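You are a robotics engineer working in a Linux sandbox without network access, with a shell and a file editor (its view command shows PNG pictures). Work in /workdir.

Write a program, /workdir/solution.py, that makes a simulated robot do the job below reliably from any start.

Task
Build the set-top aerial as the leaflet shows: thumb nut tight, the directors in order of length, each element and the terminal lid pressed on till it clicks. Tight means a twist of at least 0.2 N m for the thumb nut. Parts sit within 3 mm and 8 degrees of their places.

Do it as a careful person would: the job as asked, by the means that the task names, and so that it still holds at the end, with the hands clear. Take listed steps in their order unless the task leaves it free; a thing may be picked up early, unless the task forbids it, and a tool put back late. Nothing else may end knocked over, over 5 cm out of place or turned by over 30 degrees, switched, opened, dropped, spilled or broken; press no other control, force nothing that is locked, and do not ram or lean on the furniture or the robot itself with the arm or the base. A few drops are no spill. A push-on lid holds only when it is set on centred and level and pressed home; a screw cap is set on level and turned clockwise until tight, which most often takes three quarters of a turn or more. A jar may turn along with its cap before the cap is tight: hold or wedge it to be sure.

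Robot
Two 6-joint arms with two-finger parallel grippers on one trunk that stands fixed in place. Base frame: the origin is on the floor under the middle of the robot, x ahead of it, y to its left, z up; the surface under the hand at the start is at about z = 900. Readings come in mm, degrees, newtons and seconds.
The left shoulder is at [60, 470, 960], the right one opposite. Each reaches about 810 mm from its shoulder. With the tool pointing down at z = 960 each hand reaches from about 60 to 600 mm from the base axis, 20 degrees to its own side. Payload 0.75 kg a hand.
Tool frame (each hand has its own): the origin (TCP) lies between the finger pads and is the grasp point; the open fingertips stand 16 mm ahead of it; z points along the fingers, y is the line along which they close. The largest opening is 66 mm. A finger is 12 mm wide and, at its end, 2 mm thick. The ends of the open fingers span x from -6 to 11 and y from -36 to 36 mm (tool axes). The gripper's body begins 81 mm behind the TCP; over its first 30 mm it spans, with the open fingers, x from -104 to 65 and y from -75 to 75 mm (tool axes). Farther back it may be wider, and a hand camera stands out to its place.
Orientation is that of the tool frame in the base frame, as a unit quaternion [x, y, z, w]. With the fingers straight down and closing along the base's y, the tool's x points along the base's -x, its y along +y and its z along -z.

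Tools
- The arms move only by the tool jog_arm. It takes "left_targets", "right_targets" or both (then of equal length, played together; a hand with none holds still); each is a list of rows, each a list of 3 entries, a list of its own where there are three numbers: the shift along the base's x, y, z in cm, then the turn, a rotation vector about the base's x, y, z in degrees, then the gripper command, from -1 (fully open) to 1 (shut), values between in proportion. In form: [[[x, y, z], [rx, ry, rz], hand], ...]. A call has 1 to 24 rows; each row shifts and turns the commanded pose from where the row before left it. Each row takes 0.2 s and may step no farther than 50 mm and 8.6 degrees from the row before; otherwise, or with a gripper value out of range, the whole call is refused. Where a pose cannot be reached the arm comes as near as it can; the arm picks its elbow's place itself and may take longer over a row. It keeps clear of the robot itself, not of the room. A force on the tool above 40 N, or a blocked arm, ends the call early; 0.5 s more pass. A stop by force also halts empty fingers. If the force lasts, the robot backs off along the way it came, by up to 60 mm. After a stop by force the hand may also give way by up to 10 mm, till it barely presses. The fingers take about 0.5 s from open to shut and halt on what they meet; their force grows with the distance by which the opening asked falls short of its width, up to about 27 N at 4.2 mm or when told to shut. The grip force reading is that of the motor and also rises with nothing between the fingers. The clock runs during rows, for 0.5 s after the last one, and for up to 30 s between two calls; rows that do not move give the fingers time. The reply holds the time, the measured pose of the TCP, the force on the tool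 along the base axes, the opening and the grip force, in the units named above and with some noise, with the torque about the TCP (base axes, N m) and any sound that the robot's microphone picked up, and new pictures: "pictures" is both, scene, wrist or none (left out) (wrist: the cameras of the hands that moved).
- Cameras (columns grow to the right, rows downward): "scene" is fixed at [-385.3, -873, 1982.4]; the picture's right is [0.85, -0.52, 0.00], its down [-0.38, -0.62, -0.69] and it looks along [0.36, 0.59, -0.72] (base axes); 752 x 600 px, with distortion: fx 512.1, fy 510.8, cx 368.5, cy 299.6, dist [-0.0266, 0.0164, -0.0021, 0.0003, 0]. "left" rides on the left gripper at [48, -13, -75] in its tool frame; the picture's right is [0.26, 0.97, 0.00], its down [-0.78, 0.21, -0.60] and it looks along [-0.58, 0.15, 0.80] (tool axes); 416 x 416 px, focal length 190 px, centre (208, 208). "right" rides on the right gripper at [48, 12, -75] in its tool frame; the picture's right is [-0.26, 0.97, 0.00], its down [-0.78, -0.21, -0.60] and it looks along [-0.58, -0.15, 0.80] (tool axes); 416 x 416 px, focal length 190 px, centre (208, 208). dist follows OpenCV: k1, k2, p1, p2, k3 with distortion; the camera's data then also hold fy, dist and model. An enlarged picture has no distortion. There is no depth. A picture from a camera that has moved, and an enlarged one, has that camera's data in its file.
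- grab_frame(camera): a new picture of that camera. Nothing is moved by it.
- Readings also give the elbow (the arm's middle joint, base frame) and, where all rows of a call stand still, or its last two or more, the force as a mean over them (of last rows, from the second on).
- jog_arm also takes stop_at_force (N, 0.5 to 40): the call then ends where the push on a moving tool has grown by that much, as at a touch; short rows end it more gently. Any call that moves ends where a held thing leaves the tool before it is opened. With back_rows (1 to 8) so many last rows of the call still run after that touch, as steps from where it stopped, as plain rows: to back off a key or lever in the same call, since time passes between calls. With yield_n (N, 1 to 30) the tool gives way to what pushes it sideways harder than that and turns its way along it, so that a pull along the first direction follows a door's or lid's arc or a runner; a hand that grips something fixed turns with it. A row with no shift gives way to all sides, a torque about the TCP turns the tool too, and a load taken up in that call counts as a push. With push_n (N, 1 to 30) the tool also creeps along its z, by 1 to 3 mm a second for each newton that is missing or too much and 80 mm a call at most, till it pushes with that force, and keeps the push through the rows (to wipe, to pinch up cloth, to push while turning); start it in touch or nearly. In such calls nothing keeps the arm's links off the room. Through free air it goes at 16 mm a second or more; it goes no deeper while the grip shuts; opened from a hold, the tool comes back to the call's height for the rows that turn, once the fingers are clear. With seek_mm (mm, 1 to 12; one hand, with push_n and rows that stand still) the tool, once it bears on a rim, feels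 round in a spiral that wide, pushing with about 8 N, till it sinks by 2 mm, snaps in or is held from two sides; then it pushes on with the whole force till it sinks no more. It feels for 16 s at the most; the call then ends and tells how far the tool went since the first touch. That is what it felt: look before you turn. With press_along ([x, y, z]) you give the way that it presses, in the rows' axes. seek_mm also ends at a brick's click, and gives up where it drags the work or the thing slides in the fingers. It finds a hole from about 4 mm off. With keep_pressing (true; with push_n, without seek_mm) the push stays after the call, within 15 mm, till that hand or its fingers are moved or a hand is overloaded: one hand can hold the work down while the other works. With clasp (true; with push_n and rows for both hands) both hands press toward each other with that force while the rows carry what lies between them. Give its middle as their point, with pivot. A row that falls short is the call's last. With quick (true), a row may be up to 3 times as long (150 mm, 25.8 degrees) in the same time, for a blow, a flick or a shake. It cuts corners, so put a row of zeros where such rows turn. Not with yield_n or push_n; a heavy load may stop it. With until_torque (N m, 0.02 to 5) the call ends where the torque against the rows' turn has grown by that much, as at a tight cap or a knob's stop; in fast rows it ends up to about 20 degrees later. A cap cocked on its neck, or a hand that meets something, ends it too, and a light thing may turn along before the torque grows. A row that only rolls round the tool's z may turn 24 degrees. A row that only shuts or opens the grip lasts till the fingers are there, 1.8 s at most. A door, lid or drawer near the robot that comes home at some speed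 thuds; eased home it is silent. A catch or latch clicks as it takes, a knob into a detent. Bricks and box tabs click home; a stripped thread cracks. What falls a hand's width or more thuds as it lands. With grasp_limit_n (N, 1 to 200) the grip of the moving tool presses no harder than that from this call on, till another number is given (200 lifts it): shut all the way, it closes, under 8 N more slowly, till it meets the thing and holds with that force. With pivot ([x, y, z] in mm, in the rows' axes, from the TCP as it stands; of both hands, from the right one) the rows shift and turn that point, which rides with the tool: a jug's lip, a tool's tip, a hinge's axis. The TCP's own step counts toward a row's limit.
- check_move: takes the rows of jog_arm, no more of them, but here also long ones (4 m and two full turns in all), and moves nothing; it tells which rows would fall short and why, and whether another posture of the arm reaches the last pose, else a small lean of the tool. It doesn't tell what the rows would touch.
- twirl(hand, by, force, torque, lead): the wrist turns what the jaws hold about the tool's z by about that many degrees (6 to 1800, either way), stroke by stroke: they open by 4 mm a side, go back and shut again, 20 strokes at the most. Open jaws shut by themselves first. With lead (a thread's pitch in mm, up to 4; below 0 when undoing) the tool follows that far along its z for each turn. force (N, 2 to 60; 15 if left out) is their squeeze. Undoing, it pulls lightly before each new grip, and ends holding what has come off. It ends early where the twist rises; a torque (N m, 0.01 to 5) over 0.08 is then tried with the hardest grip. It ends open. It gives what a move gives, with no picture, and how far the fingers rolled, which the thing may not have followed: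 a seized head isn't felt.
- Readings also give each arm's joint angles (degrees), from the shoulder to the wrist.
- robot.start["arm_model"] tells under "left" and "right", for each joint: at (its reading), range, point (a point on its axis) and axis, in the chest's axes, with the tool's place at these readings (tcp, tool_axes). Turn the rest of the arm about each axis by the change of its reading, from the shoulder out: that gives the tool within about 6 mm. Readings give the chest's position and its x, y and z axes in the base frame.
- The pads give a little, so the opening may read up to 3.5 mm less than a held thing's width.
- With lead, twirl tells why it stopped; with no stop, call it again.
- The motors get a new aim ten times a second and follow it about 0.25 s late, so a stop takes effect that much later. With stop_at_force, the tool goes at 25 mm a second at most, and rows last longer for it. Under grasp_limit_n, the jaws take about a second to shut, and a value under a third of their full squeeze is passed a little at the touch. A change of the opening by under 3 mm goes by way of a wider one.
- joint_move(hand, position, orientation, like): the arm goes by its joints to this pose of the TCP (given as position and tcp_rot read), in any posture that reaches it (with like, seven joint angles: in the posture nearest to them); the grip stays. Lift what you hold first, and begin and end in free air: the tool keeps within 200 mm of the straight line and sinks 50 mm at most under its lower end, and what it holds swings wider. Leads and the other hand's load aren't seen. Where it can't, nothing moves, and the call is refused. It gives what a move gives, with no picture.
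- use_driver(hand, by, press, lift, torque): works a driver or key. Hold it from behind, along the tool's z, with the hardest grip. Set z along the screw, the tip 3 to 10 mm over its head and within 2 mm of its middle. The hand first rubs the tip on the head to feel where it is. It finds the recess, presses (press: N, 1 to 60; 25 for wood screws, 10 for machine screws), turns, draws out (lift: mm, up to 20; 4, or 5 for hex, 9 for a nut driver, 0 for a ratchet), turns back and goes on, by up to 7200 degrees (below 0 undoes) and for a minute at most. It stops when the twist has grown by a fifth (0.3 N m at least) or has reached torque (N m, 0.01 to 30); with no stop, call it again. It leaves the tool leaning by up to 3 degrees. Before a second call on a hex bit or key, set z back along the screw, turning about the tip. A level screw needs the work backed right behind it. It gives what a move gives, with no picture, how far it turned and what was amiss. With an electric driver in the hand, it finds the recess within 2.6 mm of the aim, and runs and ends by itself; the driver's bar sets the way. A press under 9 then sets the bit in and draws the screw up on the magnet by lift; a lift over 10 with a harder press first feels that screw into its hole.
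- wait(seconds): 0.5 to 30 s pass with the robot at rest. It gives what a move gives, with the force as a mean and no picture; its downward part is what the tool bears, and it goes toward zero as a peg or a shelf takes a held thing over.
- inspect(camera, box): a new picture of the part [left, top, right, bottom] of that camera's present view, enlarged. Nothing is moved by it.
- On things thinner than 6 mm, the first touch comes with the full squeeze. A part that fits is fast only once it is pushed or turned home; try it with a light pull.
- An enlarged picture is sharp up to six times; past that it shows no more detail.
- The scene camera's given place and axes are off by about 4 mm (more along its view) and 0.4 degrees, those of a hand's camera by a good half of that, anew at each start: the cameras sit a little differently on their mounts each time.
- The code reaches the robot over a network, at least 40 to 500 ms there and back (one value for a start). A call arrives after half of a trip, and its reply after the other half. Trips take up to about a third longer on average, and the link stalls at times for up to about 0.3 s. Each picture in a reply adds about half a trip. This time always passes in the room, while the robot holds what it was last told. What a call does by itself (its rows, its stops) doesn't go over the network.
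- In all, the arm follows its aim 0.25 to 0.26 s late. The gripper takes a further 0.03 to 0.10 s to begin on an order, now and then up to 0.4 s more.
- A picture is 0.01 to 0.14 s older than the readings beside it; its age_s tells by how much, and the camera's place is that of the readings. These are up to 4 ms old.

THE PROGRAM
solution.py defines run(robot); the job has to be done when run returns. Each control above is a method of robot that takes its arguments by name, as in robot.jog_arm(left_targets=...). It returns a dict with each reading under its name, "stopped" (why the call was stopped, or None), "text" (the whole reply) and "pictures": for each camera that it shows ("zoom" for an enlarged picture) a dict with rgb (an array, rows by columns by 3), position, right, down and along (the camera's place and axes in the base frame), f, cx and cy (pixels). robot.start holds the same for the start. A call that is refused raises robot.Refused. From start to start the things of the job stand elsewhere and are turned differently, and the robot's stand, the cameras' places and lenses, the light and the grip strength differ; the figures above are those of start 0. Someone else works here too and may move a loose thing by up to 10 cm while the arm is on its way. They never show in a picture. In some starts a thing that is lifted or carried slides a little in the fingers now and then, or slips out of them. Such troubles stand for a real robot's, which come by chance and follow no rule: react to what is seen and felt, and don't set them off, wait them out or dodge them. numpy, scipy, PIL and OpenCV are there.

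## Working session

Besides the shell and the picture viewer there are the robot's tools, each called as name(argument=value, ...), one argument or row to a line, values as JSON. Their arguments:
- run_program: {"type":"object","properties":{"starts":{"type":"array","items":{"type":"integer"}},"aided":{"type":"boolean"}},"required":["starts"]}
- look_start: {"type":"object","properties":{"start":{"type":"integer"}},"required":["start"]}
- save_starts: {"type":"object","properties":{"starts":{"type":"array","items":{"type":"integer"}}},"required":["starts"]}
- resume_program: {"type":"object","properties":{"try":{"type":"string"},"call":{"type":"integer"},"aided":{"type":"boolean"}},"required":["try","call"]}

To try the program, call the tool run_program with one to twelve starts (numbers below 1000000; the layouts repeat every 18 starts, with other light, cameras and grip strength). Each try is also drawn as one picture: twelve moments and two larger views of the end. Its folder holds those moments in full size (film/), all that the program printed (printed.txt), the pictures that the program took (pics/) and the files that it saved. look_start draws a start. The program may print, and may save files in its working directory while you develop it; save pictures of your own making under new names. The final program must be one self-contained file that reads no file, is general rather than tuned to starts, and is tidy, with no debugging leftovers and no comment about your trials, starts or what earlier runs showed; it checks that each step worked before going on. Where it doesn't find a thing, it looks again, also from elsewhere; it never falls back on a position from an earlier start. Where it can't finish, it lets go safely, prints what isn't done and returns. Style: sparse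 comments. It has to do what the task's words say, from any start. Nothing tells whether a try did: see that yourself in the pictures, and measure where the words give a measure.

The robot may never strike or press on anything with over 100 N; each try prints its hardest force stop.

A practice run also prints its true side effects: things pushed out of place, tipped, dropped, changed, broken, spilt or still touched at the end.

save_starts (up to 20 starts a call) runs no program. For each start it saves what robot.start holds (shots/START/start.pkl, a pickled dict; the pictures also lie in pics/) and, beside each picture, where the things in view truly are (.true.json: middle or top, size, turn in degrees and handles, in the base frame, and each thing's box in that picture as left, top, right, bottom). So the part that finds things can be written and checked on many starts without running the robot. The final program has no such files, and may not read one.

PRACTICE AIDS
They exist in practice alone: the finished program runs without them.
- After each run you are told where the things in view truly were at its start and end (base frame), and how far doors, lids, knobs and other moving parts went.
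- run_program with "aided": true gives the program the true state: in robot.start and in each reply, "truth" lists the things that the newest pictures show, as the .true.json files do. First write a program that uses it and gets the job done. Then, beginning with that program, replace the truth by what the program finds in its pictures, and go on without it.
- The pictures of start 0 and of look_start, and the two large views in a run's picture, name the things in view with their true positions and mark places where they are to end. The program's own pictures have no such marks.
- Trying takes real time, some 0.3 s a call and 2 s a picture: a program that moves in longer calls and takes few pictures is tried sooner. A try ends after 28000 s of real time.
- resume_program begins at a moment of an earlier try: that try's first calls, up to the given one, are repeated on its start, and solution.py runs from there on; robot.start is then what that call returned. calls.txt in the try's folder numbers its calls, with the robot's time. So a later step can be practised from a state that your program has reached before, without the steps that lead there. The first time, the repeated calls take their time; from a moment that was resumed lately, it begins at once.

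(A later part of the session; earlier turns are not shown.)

```bash
cd /workdir; cat src/a_geom.py src/b_arm.py src/c_view.py
```

```text
"""Builds the set-top aerial with two arms.

The arms calibrate themselves from their hand cameras, every part is located by fitting
its shape to pictures, and each fitting is watched and checked before the next one.
Units: mm, degrees, newtons.
"""
import collections
import contextlib
import functools
import itertools

import cv2
import numpy as np
from scipy import ndimage
from scipy.sparse.csgraph import dijkstra
from scipy.spatial import ConvexHull, cKDTree
from scipy.spatial.distance import cdist
from scipy.spatial.transform import Rotation

TABLE = 900.0
EX, EY, EZ = np.eye(3)
CHANCE = np.random.default_rng(0)
inv = np.linalg.inv


# ---------------------------------------------------------------- geometry

def norm(v):
    return np.linalg.norm(v, axis=-1)


def unit(v):
    v = np.asarray(v, float)
    return v / np.maximum(norm(v), 1e-9)[..., None]


def rot(vector):
    return Rotation.from_rotvec(np.array(vector, float), degrees=True).as_matrix()


def rotvec(R):
    return Rotation.from_matrix(R[..., :3, :3]).as_rotvec(degrees=True)


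def pose(p=(0, 0, 0), R=np.eye(3)):
    T = np.zeros(np.broadcast_shapes(np.shape(p)[:-1], R.shape[:-2]) + (4, 4))
    T[..., :3, :3], T[..., :3, 3], T[..., 3, 3] = R, p, 1
    return T


def spin(axis, angle):
    """Pose(s) turned about coordinate axis 0, 1 or 2."""
    c, s = np.cos(np.radians(angle)), np.sin(np.radians(angle))
    T = np.zeros(np.shape(angle) + (4, 4)) + np.eye(4)
    i, j = (axis + 1) % 3, (axis + 2) % 3
    T[..., i, i], T[..., i, j], T[..., j, i], T[..., j, j] = c, -s, s, c
    return T


def shift(x=0.0, y=0.0, z=0.0):
    return pose((x, y, z))


def apply(T, points):
    points = np.asarray(points, float)
    if points.ndim == 1:
        return T[..., :3, :3] @ points + T[..., :3, 3]
    return points @ np.swapaxes(T[..., :3, :3], -1, -2) + T[..., None, :3, 3]


def nudged(T, step):
    return pose(T[:3, 3] + step[..., :3], rot(step[..., 3:]) @ T[:3, :3])


def offset(A, B):
    """Shift and turn, in the parent's axes, that lead from pose B to pose A."""
    turn = rotvec(A[..., :3, :3] @ np.swapaxes(B[..., :3, :3], -1, -2))
    return np.concatenate([A[..., :3, 3] - B[..., :3, 3], turn], -1)


def angle(a, b):
    return np.degrees(np.arccos(np.clip(np.sum(unit(a) * unit(b), -1), -1, 1)))


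def heading(v):
    return np.degrees(np.arctan2(v[..., 1], v[..., 0]))


def swing(a, b):
    """The shortest rotation that takes direction a to direction b."""
    return rot(unit(np.cross(a, b)) * angle(a, b))


def levelled(T, height):
    return pose((*T[:2, 3], height), swing(T[:3, 2], EZ) @ T[:3, :3])


# ---------------------------------------------------------------- kinematics

UPPER_ARM, FOREARM, HAND_LENGTH = (60.0, 0.0, 300.0), 300.0, 199.8


def forward(q, base, side):
    """Poses of the elbow, the wrist and the tool."""
    q = np.asarray(q, float)
    elbow = base @ spin(2, -side * q[..., 0]) @ spin(1, q[..., 1]) @ pose(UPPER_ARM)
    wrist = elbow @ spin(1, q[..., 2]) @ shift(z=FOREARM) @ spin(2, -side * q[..., 3])
    tool = wrist @ spin(1, q[..., 4]) @ spin(2, -side * q[..., 5]) @ shift(z=HAND_LENGTH)
    return elbow, wrist, tool


def inverse(T, base, side):
    """Joint angles for tool pose(s); the arm is stretched out where it is too short."""
    T = inv(base) @ T
    w = T[..., :3, 3] - HAND_LENGTH * T[..., :3, 2]
    upper = norm(UPPER_ARM)
    kink = np.degrees(np.arctan2(UPPER_ARM[0], UPPER_ARM[2]))
    c = (np.sum(w * w, -1) - upper ** 2 - FOREARM ** 2) / (2 * upper * FOREARM)
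    bend = np.arccos(np.clip(c, -1, 1))
    lean = np.degrees(np.arctan2(norm(w[..., :2]), w[..., 2])
                      - np.arctan2(FOREARM * np.sin(bend), upper + FOREARM * np.cos(bend)))
    yaw, bend = heading(w), np.degrees(bend)
    M = spin(1, -lean - bend) @ spin(2, -yaw) @ T
    roll = heading(M[..., :2, 2])
    pitch = np.degrees(np.arccos(np.clip(M[..., 2, 2], -1, 1)))
    twist = np.degrees(np.arctan2(M[..., 2, 1], -M[..., 2, 0]))
    return np.stack([-side * yaw, lean - kink, bend + kink, -side * roll, pitch, -side * twist], -1)


JOINT_LOW = np.array([-100, -70, 30, -120, 12, -168])
JOINT_HIGH = np.array([100, 66, 165, 120, 120, 168])
SOFTNESS = np.array([1.33, 0.216, 0.252, 5.7, 1.55, 5.5])  # degrees per N m
FULL_OPENING = 66.0
SLACK = 16.0  # how much wider than a part the fingers open


class Trouble(Exception):
    """A step did not go as it should."""


class NoWay(Trouble):
    """The arms cannot do a step as things stand."""


class NoGrasp(NoWay):
    """No grasp leads from where a part lies to where it is wanted."""


def fingers_down(yaw=0.0, pitch=0.0, roll=0.0):
    return spin(2, yaw) @ spin(1, 180 + np.asarray(pitch)) @ spin(0, roll)


class Arm:
    """One arm. Poses are true ones: the readings corrected by the calibration."""

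    def __init__(self, rig, name):
        self.rig, self.name, self.side = rig, name, 1 if name == "left" else -1
        start = rig.state
        model = start["arm_model"][name]
        chest = np.round(start["chest position"])
        self.shoulder = chest + model["point"][1]
        tool = pose(chest + model["tcp"], Rotation.from_matrix(np.transpose(model["tool_axes"])).as_matrix())
        picture = start["pictures"][name]
        self.given_mount = inv(tool) @ camera_pose(picture)
        self.f, self.centre = picture["f"], np.array([picture["cx"], picture["cy"]])
        self.errors = np.zeros(17)      # joint offsets, the camera's shift and turn, the shoulder's shift and tilt
        self.slack = np.zeros(6)        # where each joint lies in its friction band, -1 to 1
        self.read_motors()
        self.command = self.lead(self.q, self.slack)
        self.opening = FULL_OPENING
        self.held, self.taken, self.held_width = None, None, 0.0
        self.table_tone = np.zeros(3, np.float32)

    @property
    def base(self):
        return pose(self.shoulder + self.errors[12:15]) @ spin(0, self.errors[15]) @ spin(1, self.errors[16])

    def fk(self, q):
        return forward(q, self.base, self.side)[2]

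    def ik(self, T):
        return inverse(T, self.base, self.side)

    def reading(self, key):
        return np.array(self.rig.state[f"{self.name}_{key}"], float)

    def read_motors(self):
        read = pose(self.reading("position"), Rotation.from_quat(self.reading("tcp_rot")).as_matrix())
        self.motors = inverse(read, pose(self.shoulder), self.side)

    @property
    def q(self):
        return self.motors + self.errors[:6]

    @property
    def tool(self):
        return self.fk(self.q)

    @property
    def mount(self):
        return pose(self.errors[6:9], rot(self.errors[9:12])) @ self.given_mount

    @property
    def width(self):
        return float(self.reading("width"))

    def margin(self, T):
        """Degrees left to the nearest joint limit; negative out of reach."""
        q = self.ik(T) - self.errors[:6]
        return np.minimum(q - JOINT_LOW, JOINT_HIGH - q).min(-1)

    def lead(self, q, slack):
        """The command that holds the joints at these angles against their sag and friction."""
        reach = norm(forward(q, np.eye(4), self.side)[1][:2, 3]) / 1000
        sag, band = (0, 0.3 - 2.8 * reach, -0.52, 0, 0, 0), (0.15, 0.08 + 1.5 * reach, 0.38, 0.12, 0.17, 0.1)
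        return forward(q - self.errors[:6] + sag + np.multiply(band, slack), pose(self.shoulder), self.side)[2]

    def give(self, force, point=None):
        """How far the joints yield when the tool exerts a force at a point."""
        local = np.zeros(3) if point is None else apply(inv(self.tool), point)
        levers = np.degrees(apply(self.fk(self.q + 0.01 * np.eye(6)), local) - apply(self.tool, local)) / 10
        return SOFTNESS * (levers @ force)

    def rows_to(self, command):
        step, self.command = offset(command, self.command), command
        n = int(max(norm(step[:3]) / 49, norm(step[3:]) / 8.5)) + 1
        return [[list(step[:3] / 10 / n), list(step[3:] / n), 1 - 2 * self.opening / FULL_OPENING]] * n

    def rows(self, path):
        rows = []
        for before, q in zip([self.q, *path], path):
            self.slack = np.clip(self.slack + (q - before) / 0.04, -1, 1)
            rows += self.rows_to(self.lead(q, self.slack))
        return rows

    def push(self, force, point=None, trim=0.0):
        """Bear on what the tool touches with about this force; with none, go slack."""
        give, start = self.give(np.array(force, float), point), self.command
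        self.slack = np.clip(give / 0.3, -1, 1)
        way = offset(self.lead(self.q + give + trim, self.slack), start)
        rows = [row for share in (1 / 3, 2 / 3, 1) for row in self.rows_to(nudged(start, share * way))]
        return self.rig.play({self: rows}, free=False)

    def line(self, goal, step=40.0, turn=6.0):
        """Joint angles along the straight way to a pose, as far as the arm reaches."""
        way = offset(goal, self.tool)
        n = int(max(norm(way[:3]) / step, norm(way[3:]) / turn)) + 1
        return self.along(nudged(self.tool, way * np.arange(1, n + 1)[:, None] / n))

    def along(self, tools):
        reached = self.margin(tools) > -15
        return self.ik(tools[reached]) if reached.any() else [self.q]

    def arc(self, start, goal, step=32.0, turn=5.6):
        """Joint angles from one set to another, with a soft beginning and end."""
        probe = self.fk(np.linspace(start, goal, 13))
        way = offset(probe[1:], probe[:-1])
        share = np.linspace(0, 1, int(max(norm(way[:, :3]).sum() / step, norm(way[:, 3:]).sum() / turn)) + 4)[1:]
        return start + np.outer(share ** 2 * (3 - 2 * share), goal - start)

    def follow(self, path, **options):
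        return self.rig.play({self: self.rows(path)}, **options)

    def settle(self, goal, tolerance=1.0, step=12.0):
        """Goes straight to a pose through free air, correcting till it is there."""
        for attempt in range(3):
            self.follow(self.line(goal, step))
            error = norm(offset(self.tool, goal)[:3] * (1, 1, 0.6))
            if error < tolerance:
                return
            if attempt and error > 4:
                raise Trouble(f"the {self.name} hand is held up")

    def roll(self, turn, **options):
        """Turns the tool clockwise about its own axis."""
        return self.rig.play({self: self.rows_to(self.command @ spin(2, turn))}, free=False, **options)

    def set_opening(self, opening):
        self.opening = min(opening, FULL_OPENING)
        self.rig.play({self: self.rows_to(self.command) * 2}, free=False)

    def take(self, body, local):
        if body.holder:
            body.holder.held = None
        body.local, body.holder = local, self
        self.held, self.taken, self.held_width = body, local, self.width

    def forget_load(self):
        if self.held:
            self.held.local, self.held.holder, self.held = self.held.pose, None, None

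    def let_go(self):
        self.forget_load()
        self.set_opening(self.width + SLACK)

    def back_off(self, distance=35.0):
        self.follow(self.line(self.tool @ shift(z=-distance), 10))


def camera_pose(picture):
    axes = np.stack([picture["right"], picture["down"], picture["along"]], 1)
    return pose(picture["position"], Rotation.from_matrix(axes).as_matrix())


class Rig:
    """The link to the robot, with its latest readings."""

    def __init__(self, robot):
        self.robot, self.state = robot, dict(robot.start)
        self.arms = [Arm(self, "left"), Arm(self, "right")]
        self.sounds = collections.Counter()

    def other(self, arm):
        return self.arms[1 - self.arms.index(arm)]

    def call(self, control, **arguments):
        try:
            reply = getattr(self.robot, control)(**arguments)
        except self.robot.Refused as refusal:
            raise Trouble(f"a call was refused ({refusal})") from refusal
        self.state.update(reply)
        self.sounds.update(sound for sound in ("snap", "pop") if sound in str(reply.get("heard")))
        for arm in self.arms if "left_position" in reply else ():
            arm.read_motors()
        for arm in self.arms:
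            if arm.held and arm.width < 0.45 * arm.held_width:
                name = arm.held.name
                arm.forget_load()
                raise Trouble(f"the {name} slipped out of the fingers")
        return reply

    def play(self, rows, free=True, **options):
        count = max(len(r) for r in rows.values())
        rows = {arm: r + [[[0, 0, 0], [0, 0, 0], r[-1][2]]] * (count - len(r)) for arm, r in rows.items()}
        done = False
        try:
            for i in range(0, count, 24):
                reply = self.call("jog_arm", **{f"{a.name}_targets": r[i:i + 24] for a, r in rows.items()}, **options)
                if reply["stopped"]:
                    break
            done = not reply["stopped"]
        finally:
            for arm in rows if free or not done else ():
                arm.command = arm.lead(arm.q, arm.slack)
        return reply


# ---------------------------------------------------------------- pictures

PAD = np.array([(-1.6, 0, 16), (8.6, 0, 16), (-12.8, 3.05, -15), (14.2, 3.05, -15), (0, 6, -15)])
FINGER = np.array([(-1.6, 0, 16), (8.6, 0, 16), (-1.6, 2, 16), (8.6, 2, 16)] + [
    (s * x, y, z) for s in (-1, 1) for x, y, z in [(21.5, 6.5, -50), (22, 26, -42), (22, 29, -55), (17, 8, -72), (17, 27, -72)]])
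TONE_AXES = np.float32([(1 / 3, 1 / 3, 1 / 3), (1, 0, -1), (-0.5, 1, -0.5)])
PAINTS = {  # usual tone, and how far it varies
    "red": (-0.6, 0.55, -0.31, 0.75, 0.25, 0.12), "orange": (-0.45, 0.72, -0.04, 0.7, 0.33, 0.08),
    "yellow": (-0.4, 0.74, 0.27, 0.7, 0.33, 0.13), "green": (-0.6, -0.25, 0.36, 0.75, 0.22, 0.18),
    "blue": (-0.5, -0.87, -0.11, 0.7, 0.4, 0.09), "purple": (-0.5, -0.36, -0.4, 0.7, 0.18, 0.18),
    "white": (-0.05, -0.17, -0.03, 0.7, 0.07, 0.05), "metal": (0.05, -0.22, -0.04, 0.7, 0.1, 0.05),
    "grey": (-0.33, -0.24, -0.045, 0.5, 0.08, 0.05), "slate": (-0.95, -0.24, -0.05, 0.45, 0.1, 0.06),
    "black": (-1.25, -0.2, -0.04, 0.65, 0.14, 0.06), "brass": (-0.35, 0.72, 0.21, 0.8, 0.35, 0.12),
    "tube": (-0.15, -0.14, -0.03, 0.65, 0.16, 0.05), "wood": (-0.15, 0.18, -0.01, 0.6, 0.12, 0.06),
    "warm": (-0.3, 0.85, 0.1, 0.9, 0.45, 0.45), "cool": (-0.5, -0.85, 0, 0.9, 0.35, 0.45),
    "table": (-0.1, 0.02, 0, 0.6, 0.11, 0.05)}


def contrast(a, b):
    return np.sqrt((a - b) ** 2 @ np.float32([1, 4, 4]))


def likeness(tone, paint):
    return 1 / (1 + np.sum(((tone - paint[..., :3]) / paint[..., 3:]) ** 2, -1) ** 2)


def both_fingers(corners, opening):
    return [(corners + (0, opening / 2, 0)) * (1, side, 1) for side in (-1, 1)]


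class View:
    """A hand camera's picture. Its pose follows the arm's calibration."""

    def __init__(self, arm, picture):
        self.arm, self.rgb, self.f = arm, picture["rgb"], picture["f"]
        self.centre = np.array([picture["cx"], picture["cy"]])
        self.size = np.array(self.rgb.shape[1::-1])
        arm.motors = inverse(camera_pose(picture) @ inv(arm.given_mount), pose(arm.shoulder), arm.side)
        self.motors = {a: a.motors for a in arm.rig.arms}
        self.widths = {a: a.width for a in arm.rig.arms}
        self.tones = {}
        self.update()
        self.mask_fingers(1.0 if arm.errors.any() else 4.0)

    def mask_fingers(self, margin):
        blocked = np.zeros(self.rgb.shape[:2], np.uint8)
        for corners in both_fingers(FINGER, self.widths[self.arm]):
            corners = (corners[:, None] + margin * np.r_[np.eye(3), -np.eye(3)]).reshape(-1, 3)
            self.paint(blocked, apply(self.tools[self.arm], corners))
        self.clear = blocked == 0

    def tone(self, uv, blur=0.5):
        """Logarithmic lightness, warmth and greenness, relative to the table's."""
        level = int(max(np.log2(blur) + 1, 0))
        if level not in self.tones:
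            tone = np.log(self.rgb.astype(np.float32) + 25) @ TONE_AXES.T
            self.tones[level] = cv2.GaussianBlur(tone, (0, 0), 0.5 * 2 ** level)
        return sample(self.tones[level], uv) - self.arm.table_tone

    def likeness(self, paint):
        self.tone(self.centre)
        scaling = np.c_[np.eye(3), -paint[:3] - self.arm.table_tone] / paint[3:, None]
        return 1 / (1 + cv2.transform(cv2.transform(self.tones[0], scaling) ** 2, np.ones((1, 3))) ** 2)

    def update(self):
        self.tools = {arm: arm.fk(motors + arm.errors[:6]) for arm, motors in self.motors.items()}
        self.pose = self.tools[self.arm] @ self.arm.mount
        self.eye = self.pose[:3, 3]

    def depth(self, points):
        return (points - self.eye) @ self.pose[:3, 2]

    def project(self, points):
        local = (points - self.eye) @ self.pose[:3, :3]
        return self.centre + self.f * local[..., :2] / np.maximum(local[..., 2:], 1.0)

    def local_rays(self, uv):
        xy = (uv - self.centre) / self.f
        return unit(np.concatenate([xy, np.ones_like(xy[..., :1])], -1))

    def rays(self, uv):
        return self.local_rays(uv) @ self.pose[:3, :3].T

    def paint(self, mask, points, value=1):
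        outline = cv2.convexHull(np.clip(self.project(points) - 0.5, -3e4, 3e4).astype(np.float32))
        cv2.fillConvexPoly(mask, np.round(outline * 4).astype(np.int32), value, shift=2)

    def sees(self, uv, border=2):
        inside = np.all((uv > border) & (uv < self.size - border), -1)
        cell = np.clip(uv, 0, self.size - 1).astype(int)
        return inside & self.clear[cell[..., 1], cell[..., 0]]


def sample(image, uv):
    """Bilinear reading of an image at continuous picture coordinates."""
    flat = (uv.reshape(-1, 2) - 0.5).astype(np.float32)
    grid = np.resize(flat, (len(flat) // 1024 + 1, 1024, 2))
    values = cv2.remap(image, grid, None, cv2.INTER_LINEAR, borderMode=cv2.BORDER_REPLICATE)
    return values.reshape((-1,) + image.shape[2:])[:len(flat)].reshape(uv.shape[:-1] + image.shape[2:])
```

```bash
cd /workdir; cat src/i_room.py src/j_grasp.py src/k_look.py
```

```text
# ---------------------------------------------------------------- keeping clear

FINGER_BALLS = np.array([(x, y + radius, z, radius) for xs, y, z, radius in [
    ((-0.5, 3.5, 7.5), 0, 15, 1.2), ((-1.5, 3, 7.7), 0.3, 10.5, 2.1), ((-2.8, 2.5, 7.7), 0.8, 4.5, 3),
    ((-3.5, 7.5), 1.7, -4, 4.4), ((-6.5, 7.5), 3, -16, 6.2), ((-9.5, 9.5), 4.5, -31, 8.5),
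    ((-11, 11), 6.3, -48, 11), ((-8, 8), 7, -68, 11)] for x in xs])
PALM_BALLS = np.array([(x, y, -94, 18) for x in (-15, 15) for y in (-62, -33, 33, 62)] + [
    (0, 0, -112, 36), (0, 0, -150, 38), (0, 0, -195, 45), (-45, 0, -120, 33), (-75, 0, -120, 34), (45, 0, -92, 27)])
PLATFORM_FRONT, PLATFORM_TOP = 160.0, 930.0
FAR = 45.0


def hand_balls(opening):
    """Balls (x, y, z, radius) that fill the hand, in the tool frame."""
    finger = FINGER_BALLS + (0, opening / 2, 0, 0)
    return np.r_[finger, finger * (1, -1, 1, 1), PALM_BALLS]


def placed(T, balls):
    centres = apply(T, balls[:, :3])
    return np.concatenate([centres, np.broadcast_to(balls[:, 3:], centres.shape[:-1] + (1,))], -1)


def arm_balls(arm, q, cargo):
    """The balls that ride with the tool, then those of the arm's links, for joint angles q."""
    elbow, wrist, tool = forward(q, arm.base, arm.side)
    link = np.outer(np.arange(-300, -40, 50), (0, 0, 1, 0)) + (0, 0, 0, 42)
    return np.concatenate([placed(tool, cargo), placed(wrist, link), placed(elbow, link[2:] - (60, 0, 0, 0))], -2)


def cargo_of(arm):
    held = placed(arm.held.local, arm.held.shape.balls) if arm.held else np.zeros((0, 4))
    return np.r_[hand_balls(max(arm.width, arm.opening)), held]


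def gaps(balls, others):
    """Each ball's distance to the nearest of the others."""
    flat = balls.reshape(-1, 4)
    return ((cdist(flat[:, :3], others[:, :3]) - others[:, 3]).min(1) - flat[:, 3]).reshape(balls.shape[:-1])


class Room:
    """The table's front edge, and the distance to everything on the table that is no part of the job."""

    STEP, HEIGHT = 10, 250

    def __init__(self, ground, edge, bodies, views):
        self.edge, skip = edge, self.STEP // ground.STEP
        grid, taken = ground.grid[::skip, ::skip], ground.covered(edge, bodies, 30)[::skip, ::skip]
        taken = ndimage.binary_fill_holes(ndimage.grey_closing(taken.astype(np.uint8), 6))
        heights = taken * np.minimum(80 + 25 * ndimage.distance_transform_edt(taken), self.HEIGHT)
        for cap in self.bottle_caps(views):
            heights[norm(grid[..., :2] - cap[:2]) < 36] = cap[2] + 15 - TABLE
        self.field = ndimage.distance_transform_edt(np.arange(0, 350, self.STEP) >= heights[..., None], self.STEP) - 3

    def bottle_caps(self, views):
        """A clear bottle shows only as a coloured cap that hangs in the air."""
        low, high = np.r_[WORK_LOW[:2], TABLE + 140], np.r_[620, WORK_HIGH[1], TABLE + self.HEIGHT]
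        votes = Votes(views, [PAINTS["warm"], PAINTS["cool"]], low, high, 8)
        sure = (votes.shares.sum(-1) > 0.55) & (votes.witnesses > 2)
        labels, _ = ndimage.label(sure, np.ones((3, 3, 3)))
        return [votes.grid[box][sure[box]].mean(0) for box in ndimage.find_objects(labels) if sure[box].sum() > 30]

    def inset(self, points):
        """How far points lie behind the table's front edge."""
        return (points - self.edge[:3, 3]) @ self.edge[:3, 0]

    def clutter(self, points):
        cells = np.moveaxis(points - np.r_[WORK_LOW[:2], TABLE], -1, 0) / self.STEP
        platform = np.maximum(points[..., 0] - PLATFORM_FRONT, points[..., 2] - PLATFORM_TOP)
        pole = norm(points[..., :2]) - 80
        return np.minimum.reduce([ndimage.map_coordinates(self.field, cells, order=1, mode="nearest"), platform, pole])


class Obstacles:
    """The room, some bodies and some balls, as they stand at one moment."""

    def __init__(self, room, bodies, balls=()):
        self.room, self.balls = room, balls
        self.solids = [(body.shape, inv(body.pose)) for body in bodies]
        skins = [apply(body.pose, body.shape.cloud) for body in bodies]
        self.owners = np.repeat(np.arange(len(skins)), [len(skin) for skin in skins])
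        self.tree = cKDTree(np.concatenate(skins))

    def from_bodies(self, points):
        distance, nearest = self.tree.query(points, distance_upper_bound=2 * FAR, eps=0.05)
        close = np.nonzero(distance < 8)[0]
        owners = self.owners[nearest[close]]
        for owner in np.unique(owners):
            (shape, back), index = self.solids[owner], close[owners == owner]
            distance[index] = shape.distance(apply(back, points[index]))
        return distance

    def clearance(self, balls, floor=TABLE):
        """Each ball's distance to the nearest obstacle."""
        flat = balls.reshape(-1, 4)
        points = flat[:, :3]
        free = np.minimum.reduce([self.from_bodies(points), self.room.clutter(points) - 6, points[:, 2] - floor])
        free -= flat[:, 3]
        if len(self.balls):
            near = np.all((points > self.balls[:, :3].min(0) - 140) & (points < self.balls[:, :3].max(0) + 140), 1)
            free[near] = np.minimum(free[near], gaps(flat[near], self.balls))
        return np.minimum(free, FAR).reshape(balls.shape[:-1])

    def spare(self, arm, tools, cargo):
        """The clearance of each tool pose beyond a margin that grows with bulk; it is -1 where things touch."""
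        spare, reached = np.full(tools.shape[:-2], -99.0), arm.margin(tools) > 0
        if reached.any():
            balls = arm_balls(arm, arm.ik(tools[reached]), cargo)
            clearance, wanted = self.clearance(balls), np.minimum(0.35 * balls[..., 3], 7)
            short = np.minimum(clearance, 0) + np.clip(clearance / wanted, 0, 1) - 1
            spare[reached] = np.maximum(clearance - wanted, short).min(-1)
        return spare


class Route:
    """Joint angles to pass through, so that the arm and what it holds stay clear on the way to a goal."""

    MARGIN = 22.0
    LEVERS = np.array([1, 1, 0.8, 0.4, 0.4, 0.3])

    def __init__(self, arm, goal, obstacles):
        self.arm, self.obstacles, self.cargo = arm, obstacles, cargo_of(arm)
        self.ends = np.array([arm.q, arm.ik(goal)])
        self.end_balls = arm_balls(arm, self.ends, self.cargo)
        self.end_clearance = obstacles.clearance(self.end_balls)
        self.end_inset = obstacles.room.inset(arm.fk(self.ends)[:, :3, 3]).min()

    def free(self, q, growth):
        balls = arm_balls(self.arm, q, self.cargo)
        away = norm(balls[:, None, :, :3] - self.end_balls[..., :3])
        wanted = np.minimum((0.8 * self.end_clearance - 1.5 + growth * away).min(1), self.MARGIN)
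        wanted = np.minimum(wanted, (self.end_clearance - 1 + growth * away).min(1))
        over_table = self.obstacles.room.inset(balls[:, 0, :3]) > min(self.end_inset - 15, 50)
        return np.all(self.obstacles.clearance(balls) >= wanted, 1) & (over_table | (not self.arm.held))

    def passable(self, a, b, growth):
        rough = arm_balls(self.arm, np.linspace(a, b, 6), self.cargo[::3])
        steps = np.linspace(a, b, 3 + int(norm(np.diff(rough, axis=0)).sum(0).max() / 9))[1:-1]
        return self.free(steps[::6], growth).all() and self.free(steps, growth).all()

    def stations(self, count):
        """Places to pass through: above and behind both ends, and scattered between them."""
        tools = self.arm.fk(self.ends)
        near = [self.arm.ik(shift(z=up) @ tools @ shift(z=-back))
                for up, back in ((30, 0), (70, 0), (120, 0), (170, 0), (0, 40), (0, 90), (60, 60))]
        near += [self.ends - (0, lean, -bend, 0, 0, 0) for lean, bend in ((10, 0), (22, 0), (15, 15), (30, 20))]
        near = np.concatenate(near)
        a, b = near[CHANCE.integers(len(near), size=(2, count))]
        scatter = CHANCE.normal(size=(count, 6)) / self.LEVERS * CHANCE.uniform(0, 5 + count / 30, (count, 1))
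        q = np.r_[near, a + (b - a) * np.clip(CHANCE.uniform(-0.7, 1.2, (count, 6)), 0, 1) + scatter]
        return q[np.all((q > JOINT_LOW + 3) & (q < JOINT_HIGH - 3), 1)]

    def find(self):
        if self.passable(*self.ends, 0.15):
            return self.ends[1:]
        for count, growth in ((60, 0.15), (250, 0.08), (500, 0.03)):
            nodes = self.stations(count)
            nodes = np.r_[self.ends, nodes[self.free(nodes, growth)]]
            lengths = cdist(nodes * self.LEVERS, nodes * self.LEVERS) + 12
            for _ in range(count):
                before = dijkstra(lengths, indices=0, return_predecessors=True)[1]
                chain = [1]
                while chain[0] > 0:
                    chain.insert(0, before[chain[0]])
                if chain[0] < 0:
                    break
                legs = (leg for leg in zip(chain, chain[1:]) if not self.passable(*nodes[list(leg)], growth))
                blocked = next(legs, None)
                if blocked is None:
                    return nodes[chain[1:]]
                lengths[blocked] = lengths[blocked[::-1]] = np.inf
                lengths[list(blocked)] += 3
        raise NoWay(f"no free way for the {self.arm.name} arm")


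# ---------------------------------------------------------------- grasps

FINGERTIP = np.array([3.2, 0, 16])
HAND_OVER = 3.0  # the cost of passing a part to the other hand


def grasps_at(centre, closing, width, tilts, cost=0.0, firm=True, depth=5.0, approach=-EZ):
    """Tool poses that close on a point; a firm grasp is one with which the part can be seated."""
    for tilt, y in itertools.product(tilts, (closing, -closing)):
        z = rot(tilt * closing) @ approach
        yield pose(centre, np.c_[np.cross(y, z), y, z]) @ pose(depth * EZ - FINGERTIP), width, cost, firm


def rod_grasps(centre, width, rolls):
    for roll in rolls:
        turned = rot(roll * EY)
        yield from grasps_at(centre, turned @ EX, width, np.sign(centre[1]) * np.array([20, 0, -20, -35, -50]),
                             cost=abs(centre[1]) / 100, firm=False, approach=-turned @ EZ)


def list_grasps(name):
    above, below = np.arange(-70, 71, 10), np.arange(90, 271, 15)
    if name == "foot":
        yield from grasps_at((0, 0, 33), EX, 37.9, above, depth=9)
        yield from grasps_at((0, 0, 33), EY, 31.8, above, depth=9)
    elif name == "mast":
        yield from grasps_at((0, 0, 95), EY, 23.8, above, depth=6.5)
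        yield from grasps_at((0, 0, 92), EX, 39.7, above, 0.7)
        for closing, width in ((EX, 19.6), (EY, 13.6)):
            yield from grasps_at((0, 0, 68), closing, width, (-90, -75, 75, 90), 0.3)
            yield from grasps_at((0, 0, 25), closing, width, range(60, 301, 15), 0.5, firm=False)
    elif name == "boom":
        for x in (-80, -45, -12, 10, 45, 80):
            for roll in (0, 90, 180, 270):
                turned = rot(roll * EX)
                yield from grasps_at((x, 0, 7.5) + 2.5 * turned @ EZ, turned @ EY, 15, above[1::1 + (roll > 0)],
                                     abs(x + 5) / 40, firm=abs(x) < 20 and not roll, depth=6, approach=-turned @ EZ)
    elif name == "nut":
        for closing in ring(1, 12, 0, start=15)[:6]:
            yield from grasps_at((0, 0, 10), closing, 24.8, range(-45, 46, 15))
            yield from grasps_at((0, 0, 12), closing, 24.8, range(-30, 31, 15), 1.0, depth=2)
            yield from grasps_at((0, 0, 9), closing, 24.8, range(90, 271, 30), firm=False, depth=3)
    elif name == "lid":
        for closing, width in ((EX, 33.8), (EY, 43.8)):
            yield from grasps_at((0, 0, 6.5), closing, width, above, depth=4)
            yield from grasps_at((0, 0, 3.5), closing, width, below, firm=False, depth=4)
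    elif name == "reflector":
        yield from grasps_at((0, 0, 55), EX, 11.8, above, 0.3, depth=7)
        yield from grasps_at((0, 0, 38), EX, 11.8, above, depth=7)
        yield from grasps_at((0, 0, 49), EY, 17.6, (-105, -90, -75, -60, 60, 75, 90, 105), 0.5, depth=3)
        for y in (-80, -45, 45, 80):
            yield from rod_grasps((0, y, 63), 6, [0])
    elif name == "dipole":
        yield from grasps_at((0, 0, 14), EX, 32, above, depth=7)
        yield from grasps_at((0, 0, 12), EX, 32, below, firm=False)
        for y in (-85, -50, 50, 85):
            yield from rod_grasps((0, y, 8.2), 27, (0, 180))
            yield from rod_grasps((11, y, 8.2), 5, (60, 90, 120))
            yield from rod_grasps((-11, y, 8.2), 5, (-60, -90, -120))
    else:
        yield from grasps_at((0, 0, 8.5), EX, 18, above)
        yield from grasps_at((0, 0, 5), EX, 18, below, firm=False)
        for y in (40, DIRECTORS[name] / 2 - 16):
            for side in (-1, 1):
                yield from rod_grasps((0, side * y, 7), 5, range(0, 360, 45))


@functools.cache
class Grasps:
    """The ways to hold a part, and which two of them leave room for each other."""

    def __init__(self, name, shape):
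        usable = [grasp for grasp in list_grasps(name) if self.clears(shape, *grasp[:2])]
        self.tools, self.widths, self.costs, self.firm = map(np.array, zip(*usable))
        self.balls = np.array([self.bulk(tool, width) for tool, width in zip(self.tools, self.widths)])

    @staticmethod
    def clears(shape, tool, width):
        way = tool @ pose(np.outer((0, 10, 22, 35), -EZ))
        balls = np.r_[placed(tool[None], hand_balls(width + 4)), placed(way, hand_balls(width + SLACK))]
        return np.all(shape.distance(balls[..., :3]) > balls[..., 3])

    @staticmethod
    def bulk(tool, width):
        balls = hand_balls(width + SLACK / 2)
        return placed(tool, balls[(balls[:, 3] > 4) | (np.arange(len(balls)) % 2 == 0)] * (1, 1, 1, 1.2) + (0, 0, 0, 2))

    def apart_from(self, balls):
        return gaps(self.balls, balls).min(1) > 0

    def apart(self):
        return np.array([self.apart_from(balls) for balls in self.balls])

    def relayed(self, costs):
        """Costs by arm and grasp, where the part may change hands up to twice on the way."""
        for _ in range(2):
            costs = np.minimum(costs, HAND_OVER + np.where(self.apart, (costs + self.costs)[::-1, None], np.inf).min(-1))
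        return costs


def strain(arm, tools):
    """The cost of working in these poses: it grows near the joints' limits and with the hand's tilt."""
    margin = arm.margin(tools)
    return np.where(margin > 0, 1.5 * np.exp(-np.abs(margin) / 8) + 0.7 * (1 + tools[..., 2, 2]), np.inf)


def access(arm, tools, widths, obstacles, rise, tolerance=0.8):
    """The cost of coming to these poses with open fingers and of rising from them, or the other way round."""
    cost, widths = strain(arm, tools) + strain(arm, shift(z=rise) @ tools), np.broadcast_to(widths, tools.shape[:-2])
    for width in np.unique(widths[np.isfinite(cost)]):
        chosen, spare = (widths == width) & np.isfinite(cost), np.full(cost.shape, FAR)
        for up, back in ((0, 0), (0, 14), (0, 35), (rise / 2, 0), (rise, 0)):
            live = chosen & (spare > -tolerance)
            hand = hand_balls(min(width + SLACK * (up == 0), FULL_OPENING))
            spare[live] = np.minimum(spare[live], obstacles.spare(arm, shift(z=up) @ tools[live] @ shift(z=-back), hand))
        cost += np.where(spare > -tolerance, 2 * np.exp(-np.abs(spare) / 2) + 7 * np.maximum(-spare, 0), np.inf)
    return cost / 2


# ---------------------------------------------------------------- moving about and looking

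SURVEY = [  # the left hand's x, y, z, yaw, pitch and roll; the right hand mirrors them
    (260, 150, 1135, 10, -10, 0), (330, 200, 1135, -60, 0, -12), (360, 330, 1150, -75, -12, -8),
    (370, 470, 1180, -65, 0, -12), (340, 600, 1190, -80, -15, 0), (260, 620, 1190, -10, -18, 0),
    (330, 480, 1180, 5, 0, 10), (290, 340, 1150, -5, -22, -8), (370, 540, 1190, 70, -8, 10),
    (370, 400, 1160, 80, -15, 5), (360, 260, 1140, 65, 0, 12)]
SURVEY_MIDDLE = [(320, 110, 1125, 75, 0, 20), (290, 30, 1125, 0, -15, 20)]
REST = (270, 370, 1190, -25, -18, 0)
SURE = 0.36  # the support above which a fit is believed


def mirrored(arm, x, y, z, yaw, pitch, roll):
    return shift(x, arm.side * y, z) @ fingers_down(arm.side * yaw, pitch, arm.side * roll)


def balls_of(arm):
    return arm_balls(arm, arm.q, cargo_of(arm))


def heart(body):
    """The point of a part that is looked at."""
    return apply(body.pose, MARKS[body.name][1]) if body.name in MARKS else body.middle


class Workplace(Rig):
    """The robot together with what it knows of the table."""

    def __init__(self, robot):
        super().__init__(robot)
        self.bodies = {name: Body(name, shape) for name, shape in part_shapes().items()}
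        self.room, self.calibration, self.fitted, self.setbacks = None, None, [], 0

    def others(self, *bodies):
        return [body for body in self.bodies.values() if body.local is not None and body not in bodies]

    def obstacles(self, *without, extra=(), beside=None):
        standing_about = [body for body in self.others(*without) if not body.holder]
        return Obstacles(self.room, [*standing_about, *extra], balls_of(beside) if beside else ())

    def travel(self, arm, goal):
        for _ in range(3):
            stations = Route(arm, goal, self.obstacles(beside=self.other(arm))).find()
            arm.follow([q for a, b in zip([arm.q, *stations], stations) for q in arm.arc(a, b)])
            if norm(offset(arm.tool, goal)[:3]) < 20:
                return
        raise Trouble(f"the {arm.name} arm is held up")

    def rest(self, arm):
        self.travel(arm, mirrored(arm, *REST))

    def move(self, arm, goal):
        """Takes the tool to a pose; the other arm makes room if it is in the way."""
        other = self.other(arm)
        if arm.margin(goal) < -8:
            raise Trouble(f"the {arm.name} arm does not reach")
        if not other.held and gaps(arm_balls(arm, arm.ik(goal), cargo_of(arm)), balls_of(other)).min() < 70:
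            self.rest(other)
        try:
            self.travel(arm, goal)
        except NoWay:
            if other.held:
                raise
            self.rest(other)
            self.travel(arm, goal)

    def photograph(self, arm):
        return View(arm, self.call("grab_frame", camera=arm.name)["pictures"][arm.name])

    def zoom(self, arm, point, radius):
        local = apply(inv(arm.tool @ arm.mount), point)
        half = np.clip(arm.f * radius * norm(local) / local[2] ** 2, 32, arm.centre.min() - 1)
        middle = np.clip(arm.centre + arm.f * local[:2] / local[2], half, 2 * arm.centre - half)
        box = np.r_[middle - half, middle + half].tolist()
        return View(arm, self.call("inspect", camera=arm.name, box=box)["pictures"]["zoom"])

    def viewpoint(self, arm, point, radius, earlier, elevation, subjects):
        """The cost of the arm's best pose to look at a point from, and that pose."""
        other, distance = self.other(arm), np.clip(120 + 1.6 * radius, 220, 420)
        yaw, dip, roll, away = CHANCE.uniform((0, 12, 0, 0.7 * distance), (360, 88, 360, 560), (7000, 4)).T
        cameras = pose(point) @ spin(2, yaw) @ spin(1, 90 + dip) @ spin(2, roll) @ pose(np.outer(away, -EZ))
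        tools = cameras @ spin(0, -35) @ inv(arm.mount)
        if angle(apply(inv(arm.tool @ arm.mount @ spin(0, 35)), point) * (0.5, 1, 1), EZ) < 9:
            tools[0] = arm.tool
        tools = tools[(arm.margin(tools) > 4) & (tools[:, 2, 3] > TABLE + 70)][:500]
        balls = arm_balls(arm, arm.ik(tools), hand_balls(FULL_OPENING))
        tools = tools[(self.obstacles().clearance(balls).min(1) > 28) & (gaps(balls, balls_of(other)).min(1) > 70)]
        if not len(tools):
            return np.inf, None
        eyes, spots = (tools @ arm.mount)[:, :3, 3], point + np.r_[ring(14, 5, 0), ring(5, 3, 12)]
        hidden = np.zeros((len(spots), len(eyes)), bool)
        for body in [*self.others(*subjects), Body("hand", hand_shape(round(other.width)), other.tool)]:
            back = inv(body.pose)
            hidden |= [body.shape.hides(apply(back, eyes), spot) for spot in apply(back, spots)]
        cost = (4 * hidden.mean(0) + np.abs(norm(eyes - point) - distance) / 250 + strain(arm, tools) / 2
                + np.abs(90 - angle(eyes - point, EZ) - elevation) / 40
                + np.sqrt(norm((arm.ik(tools) - arm.q) * Route.LEVERS)) / 18
                + sum(2 * np.maximum(1 - angle(eyes - point, view.eye - point) / 60, 0) for view in earlier))
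        return cost.min(), tools[cost.argmin()]

    def look(self, point, radius, earlier=(), elevation=55, subjects=(), arms=None):
        """An enlarged view of a place from a free hand, from another side than the earlier views."""
        arms = arms or [arm for arm in self.arms if not arm.held]
        options = [(*self.viewpoint(arm, point, radius, earlier, elevation, subjects), arm) for arm in arms]
        _, tool, arm = min(options, key=lambda option: option[0])
        if tool is None:
            raise Trouble("no place to look from")
        if norm(offset(tool, arm.tool)) > 0.5:
            self.travel(arm, tool)
        return self.zoom(arm, point, radius)

    def sweep(self):
        """Takes both hands over the whole table, picturing it from many sides."""
        views = []
        stops = [(self.arms, stop) for stop in SURVEY]
        stops += [([arm], stop) for arm in self.arms for stop in (*SURVEY_MIDDLE, REST)]
        for arms, stop in stops:
            self.play({arm: arm.rows(arm.arc(arm.q, arm.ik(mirrored(arm, *stop)))) for arm in arms})
            views += [self.photograph(arm) for arm in arms if stop is not REST]
        return views

    def survey(self):
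        """Calibrates the arms and finds the parts and the clutter."""
        views = self.sweep()
        self.calibration = Calibration(self.arms, views)
        top, ground = TopView(views, 12), TopView(views, 2)
        for name in FLAT:
            self.bodies[name].adopt(identify_flat(self.bodies[name], top, views, self.others()))
        edge = ground.front_edge()
        votes = Votes(views, [PAINTS[paint] for paint, _, _ in MARKS.values()], WORK_LOW, WORK_HIGH, 6)
        votes.shares[ground.covered(edge, self.others(), 70)[ground.cells(votes.grid)]] = 0
        votes.shares[apply(inv(edge), votes.grid)[..., 0] < -12] = 0
        for name in ("foot", "boom", *MARKS):
            body = self.bodies[name]
            if name in MARKS:
                for guess in identify(body, votes.marks(name)[:12], views, self.others())[:1]:
                    body.adopt(guess)
            if body.support > SURE:
                votes.erase(body)
        grounded = [self.bodies[name] for name in ("foot", *BOARDS)]
        self.calibration.refine(grounded + [body for body in self.others(*grounded) if body.support > SURE], views, grounded)
        self.room = Room(ground, edge, self.others(), views)
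        for body in self.bodies.values():
            body.traces = []
        for name in MARKS:
            if self.bodies[name].support < 0.5:
                self.locate(self.bodies[name])

    def examine(self, body, earlier):
        """Looks closely at where a loose part is thought to be, and tells whether it is there."""
        radius, views = np.clip(norm(body.shape.high) + 12, 40, 240 if body.name in FLAT else 100), []
        for _ in range(2):
            views.append(self.look(body.middle, radius, views, subjects=[body]))
        earlier += views
        others, tries = self.others(body), [body]
        for guess in tries:
            guess = polished(guess, views, others)
            if min(guess.score, guess.support) > SURE + 0.1 * (len(earlier) > 2 or norm(guess.middle - body.middle) > 6):
                body.adopt(guess)
                self.calibration.learn(body)
                return True
            if len(tries) == 1 and body.name in MARKS:
                tries += self.candidates(body, earlier, heart(body), 60)[:1]
        return False

    def candidates(self, body, views, centre, radius):
        others = self.others(body)
        if body.name in FLAT:
            return [identify_flat(body, TopView(views, 12), views, others)]
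        low, high = np.r_[centre[:2] - radius, TABLE + 3], np.r_[centre[:2] + radius, TABLE + 165]
        votes = Votes(views, [PAINTS[MARKS[body.name][0]]], low, high, 5)
        for other in others:
            votes.erase(other)
        marks = votes.marks(body.name)
        return identify(body, marks[(self.room.clutter(marks) > 0) & (self.room.inset(marks) > -12)][:6], views, others)

    def locate(self, body):
        """Finds a loose part: where it was last, else near there, else anywhere on the table."""
        if body.holder:
            return
        views, places = [], [(self.room.edge[0, 3] + 130, y) for y in (-100, 150, -350, 400, -600, 600)]
        if body.local is not None:
            if self.examine(body, views):
                return
            places = [body.middle[:2]] * 2 + sorted(places, key=lambda place: norm(place - body.middle[:2]))
        for place in places:
            body.local, centre, views = None, np.r_[place, TABLE + 15], views[-12:]
            for count in range(4):
                views.append(self.look(centre, 190, views[len(views) - count:], 65))
            for guess in self.candidates(body, views, centre, 230)[:2]:
                body.adopt(guess)
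                if guess.score > 0.35 and self.examine(body, views):
                    return
        body.local = None
        raise Trouble(f"the {body.name} is nowhere to be seen")
```

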